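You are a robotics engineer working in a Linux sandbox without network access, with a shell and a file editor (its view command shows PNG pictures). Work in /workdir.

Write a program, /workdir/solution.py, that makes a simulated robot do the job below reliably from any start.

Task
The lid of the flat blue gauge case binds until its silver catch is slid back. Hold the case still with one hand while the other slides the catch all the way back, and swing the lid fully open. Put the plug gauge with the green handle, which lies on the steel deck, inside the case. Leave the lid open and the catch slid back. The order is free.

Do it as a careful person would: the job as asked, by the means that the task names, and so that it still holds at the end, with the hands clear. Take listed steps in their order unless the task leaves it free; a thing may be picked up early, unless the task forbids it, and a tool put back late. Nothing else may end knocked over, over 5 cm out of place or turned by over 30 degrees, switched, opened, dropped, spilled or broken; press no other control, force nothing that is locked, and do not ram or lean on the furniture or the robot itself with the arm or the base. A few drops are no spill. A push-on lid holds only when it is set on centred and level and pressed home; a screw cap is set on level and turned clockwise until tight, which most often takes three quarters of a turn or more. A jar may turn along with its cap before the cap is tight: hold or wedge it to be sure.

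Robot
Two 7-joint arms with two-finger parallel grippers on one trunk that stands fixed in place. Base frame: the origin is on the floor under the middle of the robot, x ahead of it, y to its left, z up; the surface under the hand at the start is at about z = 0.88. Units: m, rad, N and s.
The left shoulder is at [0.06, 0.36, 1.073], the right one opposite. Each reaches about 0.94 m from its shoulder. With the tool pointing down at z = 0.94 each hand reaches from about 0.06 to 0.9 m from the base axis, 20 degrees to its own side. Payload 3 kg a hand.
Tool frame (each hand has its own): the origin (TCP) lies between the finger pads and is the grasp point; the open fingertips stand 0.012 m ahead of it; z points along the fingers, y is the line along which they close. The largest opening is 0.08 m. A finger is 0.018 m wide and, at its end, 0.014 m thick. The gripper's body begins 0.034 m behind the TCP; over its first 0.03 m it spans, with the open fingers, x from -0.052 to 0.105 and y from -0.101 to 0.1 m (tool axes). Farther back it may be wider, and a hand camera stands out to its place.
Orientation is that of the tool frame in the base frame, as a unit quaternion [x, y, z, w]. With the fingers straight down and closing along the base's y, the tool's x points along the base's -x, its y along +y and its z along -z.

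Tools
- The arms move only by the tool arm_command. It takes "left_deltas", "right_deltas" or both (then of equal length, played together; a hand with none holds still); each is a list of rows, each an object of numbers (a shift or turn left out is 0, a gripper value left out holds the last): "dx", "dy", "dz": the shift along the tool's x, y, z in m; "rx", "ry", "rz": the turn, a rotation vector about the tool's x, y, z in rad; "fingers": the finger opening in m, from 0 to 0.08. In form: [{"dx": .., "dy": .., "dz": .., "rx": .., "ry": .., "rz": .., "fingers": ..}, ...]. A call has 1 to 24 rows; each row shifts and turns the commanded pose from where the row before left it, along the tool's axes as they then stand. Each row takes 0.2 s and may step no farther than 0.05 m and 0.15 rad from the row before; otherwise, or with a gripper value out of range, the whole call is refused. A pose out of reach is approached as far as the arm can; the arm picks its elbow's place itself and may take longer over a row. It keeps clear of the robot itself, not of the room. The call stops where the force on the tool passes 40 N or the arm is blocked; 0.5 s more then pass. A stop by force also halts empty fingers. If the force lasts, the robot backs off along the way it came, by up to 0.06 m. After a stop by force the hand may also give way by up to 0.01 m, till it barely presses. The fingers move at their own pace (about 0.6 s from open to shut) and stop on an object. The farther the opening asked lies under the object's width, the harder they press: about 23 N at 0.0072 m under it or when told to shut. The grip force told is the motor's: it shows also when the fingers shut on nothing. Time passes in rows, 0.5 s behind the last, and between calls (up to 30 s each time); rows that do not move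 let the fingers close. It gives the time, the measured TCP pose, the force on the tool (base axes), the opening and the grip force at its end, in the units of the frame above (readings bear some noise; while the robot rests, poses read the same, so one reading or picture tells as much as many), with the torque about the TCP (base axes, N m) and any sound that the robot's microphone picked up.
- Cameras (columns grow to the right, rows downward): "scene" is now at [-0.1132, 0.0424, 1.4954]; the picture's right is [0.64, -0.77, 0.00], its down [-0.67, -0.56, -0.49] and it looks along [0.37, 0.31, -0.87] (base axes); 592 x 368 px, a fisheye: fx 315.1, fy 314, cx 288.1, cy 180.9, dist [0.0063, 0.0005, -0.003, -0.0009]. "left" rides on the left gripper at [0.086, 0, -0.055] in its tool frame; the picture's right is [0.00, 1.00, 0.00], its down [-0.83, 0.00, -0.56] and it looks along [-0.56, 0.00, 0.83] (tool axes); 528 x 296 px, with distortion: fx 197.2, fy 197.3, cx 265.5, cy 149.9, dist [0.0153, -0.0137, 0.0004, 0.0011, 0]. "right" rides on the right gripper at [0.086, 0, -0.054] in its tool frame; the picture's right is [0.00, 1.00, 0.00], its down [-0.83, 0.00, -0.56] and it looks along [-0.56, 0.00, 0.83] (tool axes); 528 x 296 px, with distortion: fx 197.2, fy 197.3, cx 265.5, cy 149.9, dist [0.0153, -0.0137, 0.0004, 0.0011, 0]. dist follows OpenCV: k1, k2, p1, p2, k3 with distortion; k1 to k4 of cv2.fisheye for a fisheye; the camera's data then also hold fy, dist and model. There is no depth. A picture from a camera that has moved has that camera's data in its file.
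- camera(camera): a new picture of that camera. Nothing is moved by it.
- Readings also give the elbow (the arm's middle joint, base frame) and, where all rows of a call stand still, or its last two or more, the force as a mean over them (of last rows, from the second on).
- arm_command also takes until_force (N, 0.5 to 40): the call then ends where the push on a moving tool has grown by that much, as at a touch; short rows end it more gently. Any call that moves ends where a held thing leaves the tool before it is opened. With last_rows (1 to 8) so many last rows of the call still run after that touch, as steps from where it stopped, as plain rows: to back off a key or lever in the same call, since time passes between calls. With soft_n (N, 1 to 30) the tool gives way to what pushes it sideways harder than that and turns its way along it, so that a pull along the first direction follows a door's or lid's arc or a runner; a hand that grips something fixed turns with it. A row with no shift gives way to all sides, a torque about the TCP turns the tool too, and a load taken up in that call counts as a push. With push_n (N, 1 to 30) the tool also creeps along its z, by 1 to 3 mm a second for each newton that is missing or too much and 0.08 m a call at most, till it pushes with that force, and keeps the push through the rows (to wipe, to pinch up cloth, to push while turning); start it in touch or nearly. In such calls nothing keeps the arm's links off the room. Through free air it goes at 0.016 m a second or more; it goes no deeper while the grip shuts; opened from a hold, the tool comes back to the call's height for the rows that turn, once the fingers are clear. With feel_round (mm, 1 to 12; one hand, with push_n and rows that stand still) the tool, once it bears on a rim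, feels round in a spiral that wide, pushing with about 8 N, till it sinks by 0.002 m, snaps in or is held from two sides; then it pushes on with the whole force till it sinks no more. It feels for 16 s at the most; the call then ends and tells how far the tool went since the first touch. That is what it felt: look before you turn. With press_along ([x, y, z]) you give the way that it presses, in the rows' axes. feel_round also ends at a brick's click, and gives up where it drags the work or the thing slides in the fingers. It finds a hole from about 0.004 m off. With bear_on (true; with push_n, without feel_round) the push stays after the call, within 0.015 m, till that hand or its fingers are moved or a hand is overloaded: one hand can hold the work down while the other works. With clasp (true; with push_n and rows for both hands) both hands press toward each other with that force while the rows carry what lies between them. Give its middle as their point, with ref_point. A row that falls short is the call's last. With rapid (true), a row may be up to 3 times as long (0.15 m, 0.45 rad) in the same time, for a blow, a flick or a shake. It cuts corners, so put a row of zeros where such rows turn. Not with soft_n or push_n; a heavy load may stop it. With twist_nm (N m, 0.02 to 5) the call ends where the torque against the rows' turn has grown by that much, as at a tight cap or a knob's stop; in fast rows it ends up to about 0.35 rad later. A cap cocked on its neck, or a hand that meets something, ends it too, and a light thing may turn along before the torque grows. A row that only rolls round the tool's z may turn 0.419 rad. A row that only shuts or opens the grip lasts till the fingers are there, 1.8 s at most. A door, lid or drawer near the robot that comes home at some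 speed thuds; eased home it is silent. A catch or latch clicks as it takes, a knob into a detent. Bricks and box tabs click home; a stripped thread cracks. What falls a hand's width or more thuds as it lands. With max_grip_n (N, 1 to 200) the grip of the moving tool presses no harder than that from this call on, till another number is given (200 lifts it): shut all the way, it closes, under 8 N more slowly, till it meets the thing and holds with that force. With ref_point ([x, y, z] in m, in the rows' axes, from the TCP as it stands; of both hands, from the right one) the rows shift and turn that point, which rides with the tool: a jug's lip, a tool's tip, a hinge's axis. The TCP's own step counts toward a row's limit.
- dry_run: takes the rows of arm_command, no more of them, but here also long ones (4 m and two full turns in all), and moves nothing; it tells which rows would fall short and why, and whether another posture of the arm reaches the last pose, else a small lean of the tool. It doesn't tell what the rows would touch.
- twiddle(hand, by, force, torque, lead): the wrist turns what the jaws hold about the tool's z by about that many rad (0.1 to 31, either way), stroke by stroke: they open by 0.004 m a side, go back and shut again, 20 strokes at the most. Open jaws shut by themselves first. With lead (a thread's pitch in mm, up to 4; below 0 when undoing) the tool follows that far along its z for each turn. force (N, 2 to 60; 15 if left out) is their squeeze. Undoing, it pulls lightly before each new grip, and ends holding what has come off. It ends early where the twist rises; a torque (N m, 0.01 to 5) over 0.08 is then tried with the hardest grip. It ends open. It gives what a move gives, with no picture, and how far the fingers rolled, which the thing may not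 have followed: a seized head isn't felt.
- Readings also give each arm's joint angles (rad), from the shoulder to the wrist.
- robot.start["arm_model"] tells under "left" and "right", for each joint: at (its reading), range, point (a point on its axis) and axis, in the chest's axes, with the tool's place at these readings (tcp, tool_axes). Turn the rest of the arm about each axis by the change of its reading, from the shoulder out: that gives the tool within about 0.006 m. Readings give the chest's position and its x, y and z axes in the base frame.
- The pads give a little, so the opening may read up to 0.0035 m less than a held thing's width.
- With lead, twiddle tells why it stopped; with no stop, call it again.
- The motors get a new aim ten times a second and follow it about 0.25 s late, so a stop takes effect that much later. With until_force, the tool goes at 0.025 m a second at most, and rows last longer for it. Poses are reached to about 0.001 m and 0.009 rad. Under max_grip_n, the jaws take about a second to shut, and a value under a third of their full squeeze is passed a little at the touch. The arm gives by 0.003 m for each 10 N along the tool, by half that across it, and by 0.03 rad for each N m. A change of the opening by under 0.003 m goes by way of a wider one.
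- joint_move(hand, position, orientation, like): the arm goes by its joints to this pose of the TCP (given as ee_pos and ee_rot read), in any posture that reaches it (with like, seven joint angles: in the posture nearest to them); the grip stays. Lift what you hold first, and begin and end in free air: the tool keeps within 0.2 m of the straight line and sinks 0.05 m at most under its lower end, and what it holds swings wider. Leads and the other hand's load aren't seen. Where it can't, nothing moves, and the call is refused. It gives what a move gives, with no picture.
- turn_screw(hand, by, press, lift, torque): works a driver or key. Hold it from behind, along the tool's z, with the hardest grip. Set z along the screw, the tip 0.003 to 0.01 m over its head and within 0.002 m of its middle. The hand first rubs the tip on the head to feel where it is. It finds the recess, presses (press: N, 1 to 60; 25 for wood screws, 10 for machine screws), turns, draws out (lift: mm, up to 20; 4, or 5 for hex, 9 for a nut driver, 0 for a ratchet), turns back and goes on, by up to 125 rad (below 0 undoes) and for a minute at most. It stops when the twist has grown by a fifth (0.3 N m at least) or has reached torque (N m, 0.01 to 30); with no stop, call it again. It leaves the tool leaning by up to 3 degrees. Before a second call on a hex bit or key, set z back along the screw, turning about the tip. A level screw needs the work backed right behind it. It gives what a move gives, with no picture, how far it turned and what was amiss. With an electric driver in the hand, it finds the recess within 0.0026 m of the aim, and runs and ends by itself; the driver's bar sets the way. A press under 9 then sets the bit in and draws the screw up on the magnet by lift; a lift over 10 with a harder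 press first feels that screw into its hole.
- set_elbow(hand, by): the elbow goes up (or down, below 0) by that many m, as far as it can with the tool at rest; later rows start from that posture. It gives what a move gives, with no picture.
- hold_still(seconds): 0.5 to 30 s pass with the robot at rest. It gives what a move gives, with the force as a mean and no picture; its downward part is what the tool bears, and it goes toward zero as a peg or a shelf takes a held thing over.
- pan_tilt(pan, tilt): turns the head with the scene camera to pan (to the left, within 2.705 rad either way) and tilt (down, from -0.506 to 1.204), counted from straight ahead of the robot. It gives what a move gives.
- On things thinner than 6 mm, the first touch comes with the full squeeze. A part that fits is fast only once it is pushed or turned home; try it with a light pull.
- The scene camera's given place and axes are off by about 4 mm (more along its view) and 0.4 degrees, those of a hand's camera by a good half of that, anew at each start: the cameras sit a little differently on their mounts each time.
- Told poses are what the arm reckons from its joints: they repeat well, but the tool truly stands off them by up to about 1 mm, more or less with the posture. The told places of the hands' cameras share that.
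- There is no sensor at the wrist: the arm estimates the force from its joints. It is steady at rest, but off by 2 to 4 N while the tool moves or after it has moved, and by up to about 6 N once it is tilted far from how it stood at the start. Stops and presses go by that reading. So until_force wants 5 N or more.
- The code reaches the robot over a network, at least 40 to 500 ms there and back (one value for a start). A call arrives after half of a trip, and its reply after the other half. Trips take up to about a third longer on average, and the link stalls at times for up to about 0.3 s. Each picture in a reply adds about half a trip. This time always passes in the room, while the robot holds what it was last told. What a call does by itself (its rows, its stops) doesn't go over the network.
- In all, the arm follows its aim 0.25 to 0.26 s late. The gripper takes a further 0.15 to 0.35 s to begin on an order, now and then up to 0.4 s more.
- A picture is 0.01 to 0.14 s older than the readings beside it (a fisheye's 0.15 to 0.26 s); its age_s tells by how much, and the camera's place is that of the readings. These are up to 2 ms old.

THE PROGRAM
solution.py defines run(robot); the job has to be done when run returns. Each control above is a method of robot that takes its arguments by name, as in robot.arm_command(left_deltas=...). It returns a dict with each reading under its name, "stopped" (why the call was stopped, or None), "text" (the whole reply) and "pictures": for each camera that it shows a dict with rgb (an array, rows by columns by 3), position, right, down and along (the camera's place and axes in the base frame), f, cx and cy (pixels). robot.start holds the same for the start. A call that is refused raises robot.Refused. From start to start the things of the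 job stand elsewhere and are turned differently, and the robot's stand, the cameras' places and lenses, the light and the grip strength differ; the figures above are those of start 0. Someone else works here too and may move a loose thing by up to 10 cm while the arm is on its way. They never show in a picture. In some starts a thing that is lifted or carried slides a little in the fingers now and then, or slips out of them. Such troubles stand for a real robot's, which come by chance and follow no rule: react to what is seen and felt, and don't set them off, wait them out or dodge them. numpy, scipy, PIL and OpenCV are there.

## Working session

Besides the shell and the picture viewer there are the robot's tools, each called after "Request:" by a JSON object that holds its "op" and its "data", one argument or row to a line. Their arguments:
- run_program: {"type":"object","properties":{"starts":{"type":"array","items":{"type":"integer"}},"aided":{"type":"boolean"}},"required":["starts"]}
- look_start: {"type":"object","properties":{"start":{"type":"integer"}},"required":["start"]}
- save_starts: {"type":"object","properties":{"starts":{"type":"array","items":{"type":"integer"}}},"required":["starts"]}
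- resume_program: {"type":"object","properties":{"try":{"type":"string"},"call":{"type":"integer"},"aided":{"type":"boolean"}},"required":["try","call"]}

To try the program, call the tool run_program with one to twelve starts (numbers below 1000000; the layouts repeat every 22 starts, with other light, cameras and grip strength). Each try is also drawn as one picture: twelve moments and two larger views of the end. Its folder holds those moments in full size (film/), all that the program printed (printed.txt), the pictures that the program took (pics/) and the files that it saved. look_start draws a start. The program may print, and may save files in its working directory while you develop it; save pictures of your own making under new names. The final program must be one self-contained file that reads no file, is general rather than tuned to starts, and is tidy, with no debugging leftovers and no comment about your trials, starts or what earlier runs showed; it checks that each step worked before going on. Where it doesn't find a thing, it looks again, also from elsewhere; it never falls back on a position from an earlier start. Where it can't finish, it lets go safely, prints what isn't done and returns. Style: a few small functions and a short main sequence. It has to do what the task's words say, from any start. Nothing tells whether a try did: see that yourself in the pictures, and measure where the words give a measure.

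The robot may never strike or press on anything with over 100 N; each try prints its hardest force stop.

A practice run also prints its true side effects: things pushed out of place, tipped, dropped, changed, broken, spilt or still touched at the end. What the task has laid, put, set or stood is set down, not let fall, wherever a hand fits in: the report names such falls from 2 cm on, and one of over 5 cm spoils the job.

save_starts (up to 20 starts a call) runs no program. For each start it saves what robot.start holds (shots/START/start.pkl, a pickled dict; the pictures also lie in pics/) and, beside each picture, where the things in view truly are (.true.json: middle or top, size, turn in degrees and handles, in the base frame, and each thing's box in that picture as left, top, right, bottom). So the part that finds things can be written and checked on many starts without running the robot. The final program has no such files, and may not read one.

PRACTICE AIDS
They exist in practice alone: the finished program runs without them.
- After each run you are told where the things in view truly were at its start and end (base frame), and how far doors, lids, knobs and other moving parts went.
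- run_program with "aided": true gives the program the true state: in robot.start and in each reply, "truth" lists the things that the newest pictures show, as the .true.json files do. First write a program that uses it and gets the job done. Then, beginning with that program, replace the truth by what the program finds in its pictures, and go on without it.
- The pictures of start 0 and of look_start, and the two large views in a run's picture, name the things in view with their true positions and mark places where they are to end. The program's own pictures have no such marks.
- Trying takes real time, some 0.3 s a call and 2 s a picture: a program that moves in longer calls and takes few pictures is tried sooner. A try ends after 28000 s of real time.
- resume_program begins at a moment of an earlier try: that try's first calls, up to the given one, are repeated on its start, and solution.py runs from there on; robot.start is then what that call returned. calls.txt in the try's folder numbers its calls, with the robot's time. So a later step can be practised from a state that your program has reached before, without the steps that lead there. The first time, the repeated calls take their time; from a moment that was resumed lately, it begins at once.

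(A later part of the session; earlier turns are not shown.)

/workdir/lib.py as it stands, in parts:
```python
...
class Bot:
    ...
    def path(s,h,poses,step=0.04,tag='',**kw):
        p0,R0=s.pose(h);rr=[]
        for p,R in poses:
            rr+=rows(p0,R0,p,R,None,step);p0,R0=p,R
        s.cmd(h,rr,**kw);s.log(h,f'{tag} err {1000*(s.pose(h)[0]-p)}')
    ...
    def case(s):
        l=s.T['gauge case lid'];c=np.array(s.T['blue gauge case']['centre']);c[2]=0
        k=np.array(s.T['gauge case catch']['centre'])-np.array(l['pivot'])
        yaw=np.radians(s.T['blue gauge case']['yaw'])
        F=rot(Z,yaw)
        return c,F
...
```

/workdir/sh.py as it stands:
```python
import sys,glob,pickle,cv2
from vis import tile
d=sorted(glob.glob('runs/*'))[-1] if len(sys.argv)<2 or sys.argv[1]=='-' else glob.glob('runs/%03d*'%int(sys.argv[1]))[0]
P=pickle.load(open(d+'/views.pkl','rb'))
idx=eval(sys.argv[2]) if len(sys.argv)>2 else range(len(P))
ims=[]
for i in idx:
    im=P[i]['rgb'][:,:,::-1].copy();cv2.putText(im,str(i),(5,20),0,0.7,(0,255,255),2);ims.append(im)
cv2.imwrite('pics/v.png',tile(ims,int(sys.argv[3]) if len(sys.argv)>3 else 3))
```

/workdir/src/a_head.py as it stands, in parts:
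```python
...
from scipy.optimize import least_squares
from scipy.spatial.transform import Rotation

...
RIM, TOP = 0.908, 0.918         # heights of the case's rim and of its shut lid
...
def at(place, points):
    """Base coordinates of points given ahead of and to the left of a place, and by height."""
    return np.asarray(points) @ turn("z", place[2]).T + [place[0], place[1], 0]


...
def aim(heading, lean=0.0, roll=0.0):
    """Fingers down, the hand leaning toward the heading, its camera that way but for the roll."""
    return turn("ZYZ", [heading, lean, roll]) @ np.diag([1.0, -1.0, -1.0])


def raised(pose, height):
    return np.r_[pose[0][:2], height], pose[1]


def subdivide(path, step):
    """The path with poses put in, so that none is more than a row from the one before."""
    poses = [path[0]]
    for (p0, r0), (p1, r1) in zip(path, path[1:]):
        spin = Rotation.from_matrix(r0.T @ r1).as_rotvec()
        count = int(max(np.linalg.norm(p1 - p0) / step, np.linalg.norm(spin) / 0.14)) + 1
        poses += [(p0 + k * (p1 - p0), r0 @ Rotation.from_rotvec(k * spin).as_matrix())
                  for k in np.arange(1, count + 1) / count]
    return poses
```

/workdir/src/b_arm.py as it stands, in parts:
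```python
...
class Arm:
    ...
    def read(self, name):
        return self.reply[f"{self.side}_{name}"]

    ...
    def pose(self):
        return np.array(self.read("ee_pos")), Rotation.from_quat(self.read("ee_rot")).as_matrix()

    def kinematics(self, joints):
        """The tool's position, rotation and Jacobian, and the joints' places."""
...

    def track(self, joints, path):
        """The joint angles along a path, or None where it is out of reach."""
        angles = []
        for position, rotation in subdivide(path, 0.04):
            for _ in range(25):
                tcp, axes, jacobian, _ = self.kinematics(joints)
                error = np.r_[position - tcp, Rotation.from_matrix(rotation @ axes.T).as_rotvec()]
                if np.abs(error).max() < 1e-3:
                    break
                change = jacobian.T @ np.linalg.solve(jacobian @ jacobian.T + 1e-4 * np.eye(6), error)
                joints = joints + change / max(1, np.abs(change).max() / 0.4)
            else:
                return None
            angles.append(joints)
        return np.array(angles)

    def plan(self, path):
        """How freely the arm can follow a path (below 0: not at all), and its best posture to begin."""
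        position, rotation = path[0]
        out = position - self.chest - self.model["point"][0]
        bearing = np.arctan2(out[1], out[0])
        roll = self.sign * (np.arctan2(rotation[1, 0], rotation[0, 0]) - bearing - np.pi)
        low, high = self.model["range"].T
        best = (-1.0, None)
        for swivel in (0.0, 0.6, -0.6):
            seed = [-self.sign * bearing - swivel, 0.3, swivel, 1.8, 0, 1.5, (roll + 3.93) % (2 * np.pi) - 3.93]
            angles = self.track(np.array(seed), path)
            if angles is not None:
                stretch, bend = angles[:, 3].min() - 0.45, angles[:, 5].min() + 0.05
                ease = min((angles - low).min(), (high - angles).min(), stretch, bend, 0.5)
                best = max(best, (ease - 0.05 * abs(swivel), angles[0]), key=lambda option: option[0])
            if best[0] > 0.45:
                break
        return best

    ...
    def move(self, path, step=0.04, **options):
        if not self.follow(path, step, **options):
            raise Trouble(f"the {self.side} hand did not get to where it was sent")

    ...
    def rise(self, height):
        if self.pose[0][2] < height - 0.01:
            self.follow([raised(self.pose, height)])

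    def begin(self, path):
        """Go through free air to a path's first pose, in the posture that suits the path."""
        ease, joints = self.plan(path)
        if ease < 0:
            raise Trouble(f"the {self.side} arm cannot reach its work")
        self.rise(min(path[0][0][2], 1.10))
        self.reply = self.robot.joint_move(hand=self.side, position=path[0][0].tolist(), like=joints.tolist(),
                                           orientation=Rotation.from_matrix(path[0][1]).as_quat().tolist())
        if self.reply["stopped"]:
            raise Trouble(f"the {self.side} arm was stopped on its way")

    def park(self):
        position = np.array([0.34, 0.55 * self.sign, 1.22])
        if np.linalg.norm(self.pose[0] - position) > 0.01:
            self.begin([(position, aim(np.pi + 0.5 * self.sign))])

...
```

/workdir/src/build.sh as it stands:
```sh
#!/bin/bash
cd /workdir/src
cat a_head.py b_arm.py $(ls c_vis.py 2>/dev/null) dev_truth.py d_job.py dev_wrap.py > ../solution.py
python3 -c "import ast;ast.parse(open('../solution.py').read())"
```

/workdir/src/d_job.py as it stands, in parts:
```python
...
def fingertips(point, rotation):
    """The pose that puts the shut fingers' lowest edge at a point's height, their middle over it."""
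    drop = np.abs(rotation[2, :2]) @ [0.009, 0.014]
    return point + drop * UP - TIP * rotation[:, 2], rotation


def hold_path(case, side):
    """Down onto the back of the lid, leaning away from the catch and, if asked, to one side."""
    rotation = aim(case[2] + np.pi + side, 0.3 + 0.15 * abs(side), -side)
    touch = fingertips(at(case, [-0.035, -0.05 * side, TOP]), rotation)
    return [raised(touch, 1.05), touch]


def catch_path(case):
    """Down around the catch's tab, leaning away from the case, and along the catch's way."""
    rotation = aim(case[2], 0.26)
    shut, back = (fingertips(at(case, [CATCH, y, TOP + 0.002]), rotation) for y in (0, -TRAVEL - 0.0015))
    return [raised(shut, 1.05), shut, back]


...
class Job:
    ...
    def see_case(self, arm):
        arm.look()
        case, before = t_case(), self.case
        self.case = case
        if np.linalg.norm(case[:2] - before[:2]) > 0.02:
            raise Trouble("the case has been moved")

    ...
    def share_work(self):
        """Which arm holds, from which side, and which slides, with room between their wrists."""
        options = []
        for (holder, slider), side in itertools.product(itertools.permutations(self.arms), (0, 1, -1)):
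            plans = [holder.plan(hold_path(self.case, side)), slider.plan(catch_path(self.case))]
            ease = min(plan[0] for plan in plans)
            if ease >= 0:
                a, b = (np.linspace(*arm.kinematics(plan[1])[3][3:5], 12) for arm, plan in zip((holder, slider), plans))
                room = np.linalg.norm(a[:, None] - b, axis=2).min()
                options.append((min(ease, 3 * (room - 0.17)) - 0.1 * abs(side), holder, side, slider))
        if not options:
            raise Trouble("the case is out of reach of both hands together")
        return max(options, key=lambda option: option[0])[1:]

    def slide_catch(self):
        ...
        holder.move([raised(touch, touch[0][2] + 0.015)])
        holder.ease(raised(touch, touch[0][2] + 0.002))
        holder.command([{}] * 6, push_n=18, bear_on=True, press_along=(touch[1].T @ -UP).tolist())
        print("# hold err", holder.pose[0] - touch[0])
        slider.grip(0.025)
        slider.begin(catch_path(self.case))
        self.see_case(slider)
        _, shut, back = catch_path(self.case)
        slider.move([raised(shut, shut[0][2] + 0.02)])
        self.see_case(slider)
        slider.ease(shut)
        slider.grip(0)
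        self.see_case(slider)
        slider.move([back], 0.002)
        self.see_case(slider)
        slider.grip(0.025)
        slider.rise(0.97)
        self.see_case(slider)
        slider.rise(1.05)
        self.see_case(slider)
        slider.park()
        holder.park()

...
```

```bash
cd /workdir/src; python3 - <<'EOF'
import re
a=open('a_head.py').read()
a=a.replace('''def subdivide(''','''def backed(pose, distance):
    return pose[0] - distance * pose[1][:, 2], pose[1]


def subdivide(''')
open('a_head.py','w').write(a)
b=open('b_arm.py').read()
b=b.replace('''    def track(self''','''    def outline(self, joints):
        """Middles of balls of 0.055 m that fill the wrist, the forearm and its inward plate."""
        tcp, rotation, jacobian, points = self.kinematics(joints)
        forearm = np.linspace(points[4], points[3], 8)
        wrist = tcp - np.outer([0.13, 0.17, 0.21, 0.25], rotation[:, 2])
        return np.vstack([wrist, forearm, forearm[:5] - 0.07 * self.sign * jacobian[3:, 5]])

    def track(self''')
b=b.replace('''and its best posture to begin."""''','''and the joint angles along it."""''')
b=b.replace("(ease - 0.05 * abs(swivel), angles[0])","(ease - 0.05 * abs(swivel), angles)")
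b=b.replace("ease, joints = self.plan(path)","ease, angles = self.plan(path)").replace("like=joints.tolist()","like=angles[0].tolist()")
b=b.replace("self.rise(min(path[0][0][2], 1.10))","self.rise(min(path[0][0][2], 1.10))")
open('b_arm.py','w').write(b)
d=open('d_job.py').read()
d=d.replace('''    rotation = aim(case[2] + np.pi + side, 0.3 + 0.15 * abs(side), -side)
    touch = fingertips(at(case, [-0.035, -0.05 * side, TOP]), rotation)
    return [raised(touch, 1.05), touch]''','''    rotation = aim(case[2] + np.pi + 0.8 * side, 0.55, -0.8 * side)
    touch = fingertips(at(case, [-0.038, -0.04 * side, TOP]), rotation)
    return [raised(touch, 1.05), touch]''')
d=d.replace("aim(case[2], 0.26)","aim(case[2], 0.3)").replace("return [raised(shut, 1.05), shut, back]","return [backed(shut, 0.11), shut, back]")
d=d.replace('''            plans = [holder.plan(hold_path(self.case, side)), slider.plan(catch_path(self.case))]
            ease = min(plan[0] for plan in plans)
            if ease >= 0:
                a, b = (np.linspace(*arm.kinematics(plan[1])[3][3:5], 12) for arm, plan in zip((holder, slider), plans))
                room = np.linalg.norm(a[:, None] - b, axis=2).min()
                options.append((min(ease, 3 * (room - 0.17)) - 0.1 * abs(side), holder, side, slider))''','''            hold_ease, holding = holder.plan(hold_path(self.case, side))
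            slide_ease, sliding = slider.plan(catch_path(self.case))
            if min(hold_ease, slide_ease) >= 0:
                room = cdist(holder.outline(holding[-1]), np.vstack([slider.outline(q) for q in sliding])).min() - 0.11
                options.append((min(hold_ease, slide_ease, 6 * room) + room, holder, side, slider))''')
d=d.replace('''        slider.move([raised(shut, shut[0][2] + 0.02)])''','''        slider.move([backed(shut, 0.02)])''')
d=d.replace('''        slider.rise(0.97)
        self.see_case(slider)
        slider.rise(1.05)
        self.see_case(slider)
        slider.park()''','''        slider.move([backed(back, 0.04)])
        self.see_case(slider)
        slider.move([backed(shut, 0.11)])
        self.see_case(slider)
        slider.park()''')
open('d_job.py','w').write(d)
a=open('a_head.py').read()
a=a.replace("from scipy.spatial.transform","from scipy.spatial.distance import cdist\nfrom scipy.spatial.transform")
open('a_head.py','w').write(a)
b=open('b_arm.py').read()
b=b.replace("self.rise(min(path[0][0][2], 1.10))","self.rise(1.03)")
open('b_arm.py','w').write(b)
EOF
./build.sh
```

```text
(no output)
```

Request:
{"op": "run_program", "data": {
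  "starts": [20],
  "aided": true
}}

```text
start 20: the program ran to its end; ended at 107 s after 73 calls; force stops 0; side effects: none; picture: runs/017_start20/film.png
truly, at the start (base frame, m): blue gauge case middle [0.444, -0.129, 0.894], turned 178.0 degrees; gauge case catch middle [0.374, -0.126, 0.905], slid to 0.0 (shut 0.0, open 0.022); gauge case lid middle [0.443, -0.13, 0.913], turned to -0.0 degrees (shut 0.0, open 105.0); green plug gauge middle [0.47, 0.136, 0.887], turned -138.0 degrees; empty graphite tray middle [0.718, -0.22, 0.883], turned -180.0 degrees
truly, at the end (base frame, m): blue gauge case middle [0.452, -0.129, 0.894], turned 178.0 degrees; gauge case catch middle [0.383, -0.105, 0.905], slid to 0.0218 (shut 0.0, open 0.022); gauge case lid middle [0.539, -0.133, 0.971], turned to 105.0 degrees (shut 0.0, open 105.0); green plug gauge middle [0.461, -0.17, 0.89], turned -60.0 degrees; belt emergency stop middle [0.405, 0.64, 0.961], slid to 0.0 (shut 0.0, open 0.008); belt speed dial middle [0.495, 0.64, 0.946], turned to 0.0 degrees (shut -90.0, open 90.0); right lane switch middle [0.495, 0.735, 0.943], turned to 0.0 degrees (shut -45.0, open 45.0); left lane switch middle [0.495, 0.815, 0.943], turned to 0.0 degrees (shut -45.0, open 45.0)
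truly, parts that move: gauge case catch slides from 0 (shut) to 22 (open) mm: 0 at the start, 0 to 22 on the way, 21.8 at the end; gauge case lid turns from 0 (shut) to 105 (open) degrees: -0 at the start, -0 to 105 on the way, 105 at the end; belt emergency stop slides from 0 (shut) to 8 (open) mm: 0 at the start, 0 to 0 on the way, 0 at the end; belt speed dial turns from -90 (shut) to 90 (open) degrees: 0 at the start, 0 to 0 on the way, 0 at the end; right lane switch turns from -45 (shut) to 45 (open) degrees: 0 at the start, 0 to 0 on the way, 0 at the end; left lane switch turns from -45 (shut) to 45 (open) degrees: 0 at the start, 0 to 0 on the way, 0 at the end
```

```bash
cd /workdir; cut -c1-220 runs/017_start20/log.txt; python3 sh.py - "range(21)" 3
```

```text
1 2.4 joint l survey/park/begin [0.3399, 0.5501, 1.2201] F [-0.2, 2.8, 0.9] w 0.0799 0.0 q [-0.6, -0.7, -0.0, 2.3, -0.0, 1.5, -0.1] 
2 4.4 joint r survey/park/begin [0.3396, -0.5503, 1.2199] F [-1.2, -0.1, 0.7] w 0.0799 0.0 q [-0.6, -0.7, -0.0, 2.3, -0.0, 1.5, -0.1] 
3 5.9 pan_t r survey [0.3399, -0.5501, 1.2199] F [-1.5, -0.5, 0.8] w 0.0799 0.0 q [-0.6, -0.7, -0.0, 2.3, -0.0, 1.5, -0.1] 
4 PIC 0 scene survey case [0.444, -0.129, 0.894] 178.0 0 catch 0.0 lid -0.0 green [0.47, 0.136, 0.887] -138.0 0
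5 8.3 arm_c l slide_catch/grip [0.3403, 0.5499, 1.22] F [-3.5, 0.1, -1.1] w 0.0 28.5 q [-0.6, -0.7, -0.0, 2.3, -0.0, 1.5, -0.1] 
6 12.9 joint l slide_catch/begin [0.4883, -0.0861, 1.0497] F [-1.9, 2.5, -0.8] w 0.0 28.2 q [0.6, 0.3, 0.1, 1.8, 0.6, 1.2, -2.7] 
7 PIC 1 left slide_catch/see_case/look case [0.444, -0.129, 0.894] 178.0 0 catch 0.0 lid -0.0 green [0.47, 0.136, 0.887] -138.0 0
8 14.3 arm_c l slide_catch/move/follow [0.4883, -0.0867, 0.9709] F [-2.6, 2.1, 0.5] w 0.0 28.4 q [0.6, 0.4, 0.1, 1.9, 0.6, 1.1, -2.8] 
9 PIC 2 left slide_catch/see_case/look case [0.444, -0.129, 0.894] 178.0 0 catch 0.0 lid -0.0 green [0.47, 0.136, 0.887] -138.0 0
10 15.6 arm_c l slide_catch/move/follow [0.4877, -0.0858, 0.9513] F [-3.8, 0.2, 0.2] w 0.0 28.2 q [0.6, 0.4, 0.1, 1.9, 0.6, 1.0, -2.9] 
11 17.3 arm_c l slide_catch/ease/move/follow [0.4873, -0.0855, 0.9388] F [-2.1, 0.2, 1.7] w 0.0 28.4 q [0.6, 0.4, 0.1, 1.9, 0.6, 1.0, -2.9] 
12 19.3 arm_c l slide_catch [0.4878, -0.0858, 0.9305] F [-7.7, 5.9, 18.9] w 0.0 28.2 q [0.6, 0.4, 0.1, 1.9, 0.6, 1.0, -2.9] 
# hold err [-9.71136475e-05  2.06362203e-04 -6.25707170e-03]
13 21.0 arm_c r slide_catch/grip [0.3394, -0.5499, 1.2203] F [-2.4, 1.0, 0.5] w 0.0251 0.0 q [-0.6, -0.7, -0.0, 2.3, -0.0, 1.5, -0.1] 
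14 24.9 joint r slide_catch/begin [0.3384, -0.1255, 1.0394] F [-2.3, -1.0, 1.4] w 0.0251 0.1 q [1.2, -0.7, -0.5, 2.8, -0.7, 0.9, 1.3] 
15 PIC 3 right slide_catch/see_case/look case [0.445, -0.129, 0.894] 178.0 0 catch 0.0 lid -0.0 green [0.47, 0.136, 0.887] -138.0 0
16 26.5 arm_c r slide_catch/move/follow [0.3669, -0.1259, 0.9537] F [-2.6, 1.2, 2.6] w 0.0251 0.0 q [1.2, -0.4, -0.6, 2.8, -0.8, 0.6, 1.3] 
17 PIC 4 right slide_catch/see_case/look case [0.445, -0.129, 0.894] 178.0 0 catch 0.0 lid -0.0 green [0.47, 0.136, 0.887] -138.0 0
18 29.1 arm_c r slide_catch/ease/move/follow [0.3721, -0.1266, 0.9337] F [-2.2, -0.6, -0.1] w 0.0251 0.0 q [1.2, -0.3, -0.6, 2.8, -0.9, 0.5, 1.4] 
19 30.6 arm_c r slide_catch/grip [0.3719, -0.1265, 0.9339] F [-1.8, 1.2, 0.0] w 0.005 37.2 q [1.2, -0.3, -0.6, 2.8, -0.9, 0.5, 1.4] 
20 PIC 5 right slide_catch/see_case/look case [0.445, -0.13, 0.894] 178.0 0 catch 0.0001 lid -0.0 green [0.47, 0.136, 0.887] -138.0 0 red [0.417, -0.129, 0.89] 178.0
21 34.1 arm_c r slide_catch/move/follow [0.373, -0.1042, 0.9338] F [-3.4, -3.0, 1.1] w 0.005 36.8 q [1.2, -0.3, -0.6, 2.8, -0.8, 0.5, 1.4] 
22 PIC 6 right slide_catch/see_case/look case [0.445, -0.129, 0.894] 178.0 0 catch 0.022 lid -0.0 green [0.47, 0.136, 0.887] -138.0 0 red [0.417, -0.128, 0.89] 178.0
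23 36.4 arm_c r slide_catch/grip [0.3727, -0.104, 0.934] F [-1.6, 0.5, 1.6] w 0.0248 0.0 q [1.2, -0.3, -0.6, 2.8, -0.8, 0.5, 1.4] 
24 37.4 arm_c r slide_catch/move/follow [0.3619, -0.1016, 0.9724] F [-0.2, 0.0, 0.0] w 0.0248 0.0 q [1.2, -0.4, -0.5, 2.8, -0.8, 0.6, 1.4] 
25 PIC 7 right slide_catch/see_case/look case [0.445, -0.129, 0.894] 178.0 0 catch 0.0218 lid -0.0 green [0.47, 0.136, 0.887] -138.0 0
26 38.9 arm_c r slide_catch/move/follow [0.3411, -0.1258, 1.0391] F [-1.6, -0.5, 0.8] w 0.0248 0.1 q [1.2, -0.7, -0.5, 2.8, -0.7, 0.9, 1.3] 
27 PIC 8 right slide_catch/see_case/look case [0.445, -0.129, 0.894] 178.0 0 catch 0.0218 lid -0.0 green [0.47, 0.136, 0.887] -138.0 0
28 43.1 joint r slide_catch/park/begin [0.3396, -0.5496, 1.2201] F [-2.5, 0.7, 0.9] w 0.0248 0.0 q [-0.6, -0.7, -0.0, 2.3, -0.0, 1.5, -0.1] 
29 44.4 arm_c l slide_catch/park/begin/rise/follow [0.4881, -0.0851, 1.0205] F [-0.9, 1.7, 0.0] w 0.0 28.2 q [0.6, 0.3, 0.1, 1.8, 0.6, 1.2, -2.8] 
30 49.0 joint l slide_catch/park/begin [0.3396, 0.5501, 1.2199] F [-0.8, 1.5, 0.6] w 0.0 28.4 q [-0.6, -0.7, -0.0, 2.3, -0.0, 1.5, -0.1] 
31 50.2 pan_t r survey [0.3399, -0.5497, 1.2198] F [-0.6, -0.8, 1.2] w 0.0248 0.0 q [-0.6, -0.7, -0.0, 2.3, -0.0, 1.5, -0.1] 
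32 PIC 9 scene survey case [0.445, -0.129, 0.894] 178.0 0 catch 0.0218 lid -0.0 green [0.47, 0.136, 0.887] -138.0 0
33 52.5 arm_c l open_lid/grip [0.3398, 0.55, 1.2197] F [-0.5, 0.7, 0.3] w 0.0703 0.0 q [-0.6, -0.7, -0.0, 2.3, -0.0, 1.5, -0.1] 
34 56.3 joint l open_lid/begin [0.3913, -0.1302, 1.0504] F [-3.7, 3.2, -0.9] w 0.0703 0.0 q [0.9, 0.0, 0.2, 2.2, -0.7, 0.8, -0.0] 
35 PIC 10 left open_lid/see_case/look case [0.445, -0.129, 0.894] 178.0 0 catch 0.0218 lid -0.0 green [0.47, 0.136, 0.887] -138.0 0
36 57.8 arm_c l open_lid/move/follow [0.393, -0.1304, 0.9744] F [-3.1, 2.0, 1.6] w 0.0703 0.1 q [0.9, 0.2, 0.1, 2.2, -0.9, 0.6, 0.1] 
37 PIC 11 left open_lid/see_case/look case [0.445, -0.129, 0.894] 178.0 0 catch 0.0218 lid -0.0 green [0.47, 0.136, 0.887] -138.0 0
38 59.0 arm_c l open_lid/move/follow [0.3918, -0.1301, 0.9447] F [-3.4, 2.8, 2.0] w 0.0703 0.1 q [0.9, 0.2, 0.1, 2.2, -0.9, 0.6, 0.2] 
39 60.8 arm_c l open_lid/ease/move/follow [0.3918, -0.1299, 0.9319] F [-2.6, 3.0, 1.9] w 0.0703 0.1 q [0.9, 0.3, 0.1, 2.2, -1.0, 0.6, 0.2] 
40 62.3 arm_c l open_lid/move/follow [0.4043, -0.1307, 0.9324] F [-2.2, 1.3, -2.1] w 0.0706 0.1 q [0.9, 0.3, 0.1, 2.2, -1.0, 0.6, 0.2] 
41 66.8 arm_c l open_lid/move/follow [0.5788, -0.1368, 1.0426] F [-4.7, 3.3, 0.3] w 0.0706 0.1 q [0.7, 0.4, 0.1, 1.7, -0.7, 0.7, -0.3] 
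42 PIC 12 left open_lid/see_case/look case [0.453, -0.129, 0.899] 177.0 4 catch 0.0218 lid 105.0 green [0.47, 0.136, 0.887] -138.0 0 red [0.425, -0.128, 0.898] 177.0
43 68.7 arm_c l open_lid/move/follow [0.568, -0.1355, 1.0417] F [-0.5, 3.0, -0.4] w 0.0703 0.0 q [0.7, 0.4, 0.1, 1.8, -0.7, 0.7, -0.3] 
44 69.9 arm_c l open_lid/move/follow [0.531, -0.1349, 1.1009] F [-2.3, 2.9, 0.3] w 0.0703 0.0 q [0.7, 0.2, 0.1, 1.8, -0.6, 0.8, -0.4] 
45 PIC 13 left open_lid/see_case/look case [0.452, -0.129, 0.894] 178.0 0 catch 0.0218 lid 105.0 green [0.47, 0.136, 0.887] -138.0 0 red [0.425, -0.128, 0.89] 178.0
46 73.3 joint l open_lid/park/begin [0.3394, 0.5502, 1.2201] F [-0.8, 1.8, -0.8] w 0.0703 0.0 q [-0.6, -0.7, -0.0, 2.3, -0.0, 1.5, -0.1] 
47 74.5 pan_t r survey [0.3399, -0.5498, 1.2199] F [-1.2, 2.4, 1.0] w 0.0248 0.0 q [-0.6, -0.7, -0.0, 2.3, -0.0, 1.5, -0.1] 
48 PIC 14 scene survey case [0.452, -0.129, 0.894] 178.0 0 catch 0.0218 lid 105.0 green [0.47, 0.136, 0.887] -138.0 0
49 76.7 arm_c l stow_gauge/grip [0.3399, 0.55, 1.2199] F [-1.8, 3.0, 0.6] w 0.0304 0.0 q [-0.6, -0.7, -0.0, 2.3, -0.0, 1.5, -0.1] 
50 79.4 joint l stow_gauge/begin [0.4696, 0.1351, 1.1] F [-3.3, 1.6, 2.0] w 0.0304 0.0 q [0.5, -0.3, 0.0, 2.3, -0.0, 1.1, -0.3] 
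51 PIC 15 left stow_gauge/see_gauge/look case [0.452, -0.129, 0.894] 178.0 0 catch 0.0218 lid 105.0 green [0.47, 0.136, 0.887] -138.0 0 red [0.425, -0.128, 0.89] 178.0
52 81.5 arm_c l stow_gauge/move/follow [0.4699, 0.1363, 0.9403] F [-3.3, 2.6, 1.0] w 0.0304 0.0 q [0.5, -0.0, 0.0, 2.5, -0.0, 0.7, -0.3] 
53 PIC 16 left stow_gauge/see_gauge/look case [0.452, -0.129, 0.894] 178.0 0 catch 0.0218 lid 105.0 green [0.47, 0.136, 0.887] -138.0 0 red [0.425, -0.128, 0.89] 178.0
54 82.9 arm_c l stow_gauge/move/follow [0.4699, 0.1361, 0.9173] F [-2.8, 2.6, -1.4] w 0.0304 0.2 q [0.5, 0.0, 0.0, 2.5, 0.0, 0.6, -0.3] 
55 85.2 arm_c l stow_gauge/ease/move/follow [0.47, 0.1365, 0.8945] F [-3.7, 1.8, 0.1] w 0.0304 0.0 q [0.5, 0.1, 0.0, 2.5, -0.0, 0.6, -0.3] 
56 86.7 arm_c l stow_gauge/grip [0.47, 0.1366, 0.8946] F [-3.5, 1.9, -0.8] w 0.0122 37.1 q [0.5, 0.1, 0.0, 2.5, -0.0, 0.6, -0.3] 
57 87.6 arm_c l stow_gauge/move/follow [0.4703, 0.1355, 0.93] F [-3.3, 2.0, -3.1] w 0.0122 36.4 q [0.5, -0.0, 0.0, 2.5, 0.0, 0.7, -0.3] 
58 PIC 17 left stow_gauge/look case [0.452, -0.129, 0.894] 178.0 0 catch 0.0218 lid 105.0 green [0.471, 0.135, 0.923] -138.0 0 red [0.425, -0.128, 0.89] 178.0
59 91.5 arm_c l stow_gauge/move/follow [0.4601, -0.1689, 1.0693] F [-2.6, 2.5, -0.3] w 0.0122 37.1 q [0.7, 0.4, 0.2, 1.6, -0.1, 1.2, 1.5] 
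60 PIC 18 left stow_gauge/see_case/look case [0.452, -0.129, 0.894] 178.0 0 catch 0.0218 lid 105.0 green [0.46, -0.169, 1.062] -61.0 1 red [0.425, -0.128, 0.89] 178.0
61 93.3 arm_c l stow_gauge/move/follow [0.4603, -0.1703, 0.9508] F [-4.0, 2.1, -1.0] w 0.0122 36.5 q [0.7, 0.5, 0.2, 1.7, -0.1, 0.9, 1.5] 
62 PIC 19 left stow_gauge/see_case/look case [0.452, -0.129, 0.894] 178.0 0 catch 0.0218 lid 105.0 green [0.461, -0.17, 0.943] -61.0 0 red [0.425, -0.128, 0.89] 178.0
63 94.6 arm_c l stow_gauge/move/follow [0.4613, -0.1685, 0.9248] F [-1.6, 1.4, 1.0] w 0.0122 36.9 q [0.7, 0.5, 0.2, 1.7, -0.1, 0.9, 1.5] 
64 97.3 arm_c l stow_gauge/ease/move/follow [0.4605, -0.1696, 0.8983] F [-3.4, 2.4, 1.4] w 0.0122 37.2 q [0.7, 0.6, 0.2, 1.8, -0.2, 0.8, 1.5] 
65 PIC 20 left stow_gauge/look case [0.452, -0.129, 0.894] 178.0 0 catch 0.0218 lid 105.0 green [0.461, -0.17, 0.891] -61.0 0 red [0.425, -0.128, 0.89] 178.0
66 99.1 arm_c l stow_gauge/grip [0.4603, -0.1697, 0.8973] F [-3.0, 2.3, 1.5] w 0.0201 0.0 q [0.7, 0.6, 0.2, 1.8, -0.2, 0.8, 1.5] 
67 100.2 arm_c l stow_gauge/rise/follow [0.4603, -0.169, 0.9697] F [-1.8, 2.7, -0.2] w 0.0201 0.1 q [0.7, 0.5, 0.2, 1.7, -0.1, 1.0, 1.5] 
68 PIC 21 left stow_gauge/see_case/look case [0.452, -0.129, 0.894] 178.0 0 catch 0.0218 lid 105.0 green [0.461, -0.17, 0.89] -60.0 30 red [0.425, -0.128, 0.89] 178.0
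69 101.9 arm_c l stow_gauge/rise/follow [0.46, -0.17, 1.0707] F [-1.5, 0.8, 0.0] w 0.0201 0.1 q [0.7, 0.4, 0.2, 1.6, -0.1, 1.2, 1.5] 
70 PIC 22 left stow_gauge/see_case/look case [0.452, -0.129, 0.894] 178.0 0 catch 0.0218 lid 105.0 green [0.461, -0.17, 0.89] -60.0 30 red [0.425, -0.128, 0.89] 178.0
71 105.3 joint l stow_gauge/park/begin [0.3395, 0.5508, 1.2204] F [-1.9, 0.4, 2.6] w 0.0201 0.1 q [-0.6, -0.7, -0.0, 2.3, -0.0, 1.5, -0.1] 
72 106.5 pan_t r survey [0.3399, -0.5498, 1.2199] F [-3.2, 0.2, 0.6] w 0.0248 0.0 q [-0.6, -0.7, -0.0, 2.3, -0.0, 1.5, -0.1] 
73 PIC 23 scene survey case [0.452, -0.129, 0.894] 178.0 0 catch 0.0218 lid 105.0 green [0.461, -0.17, 0.89] -60.0 30
```

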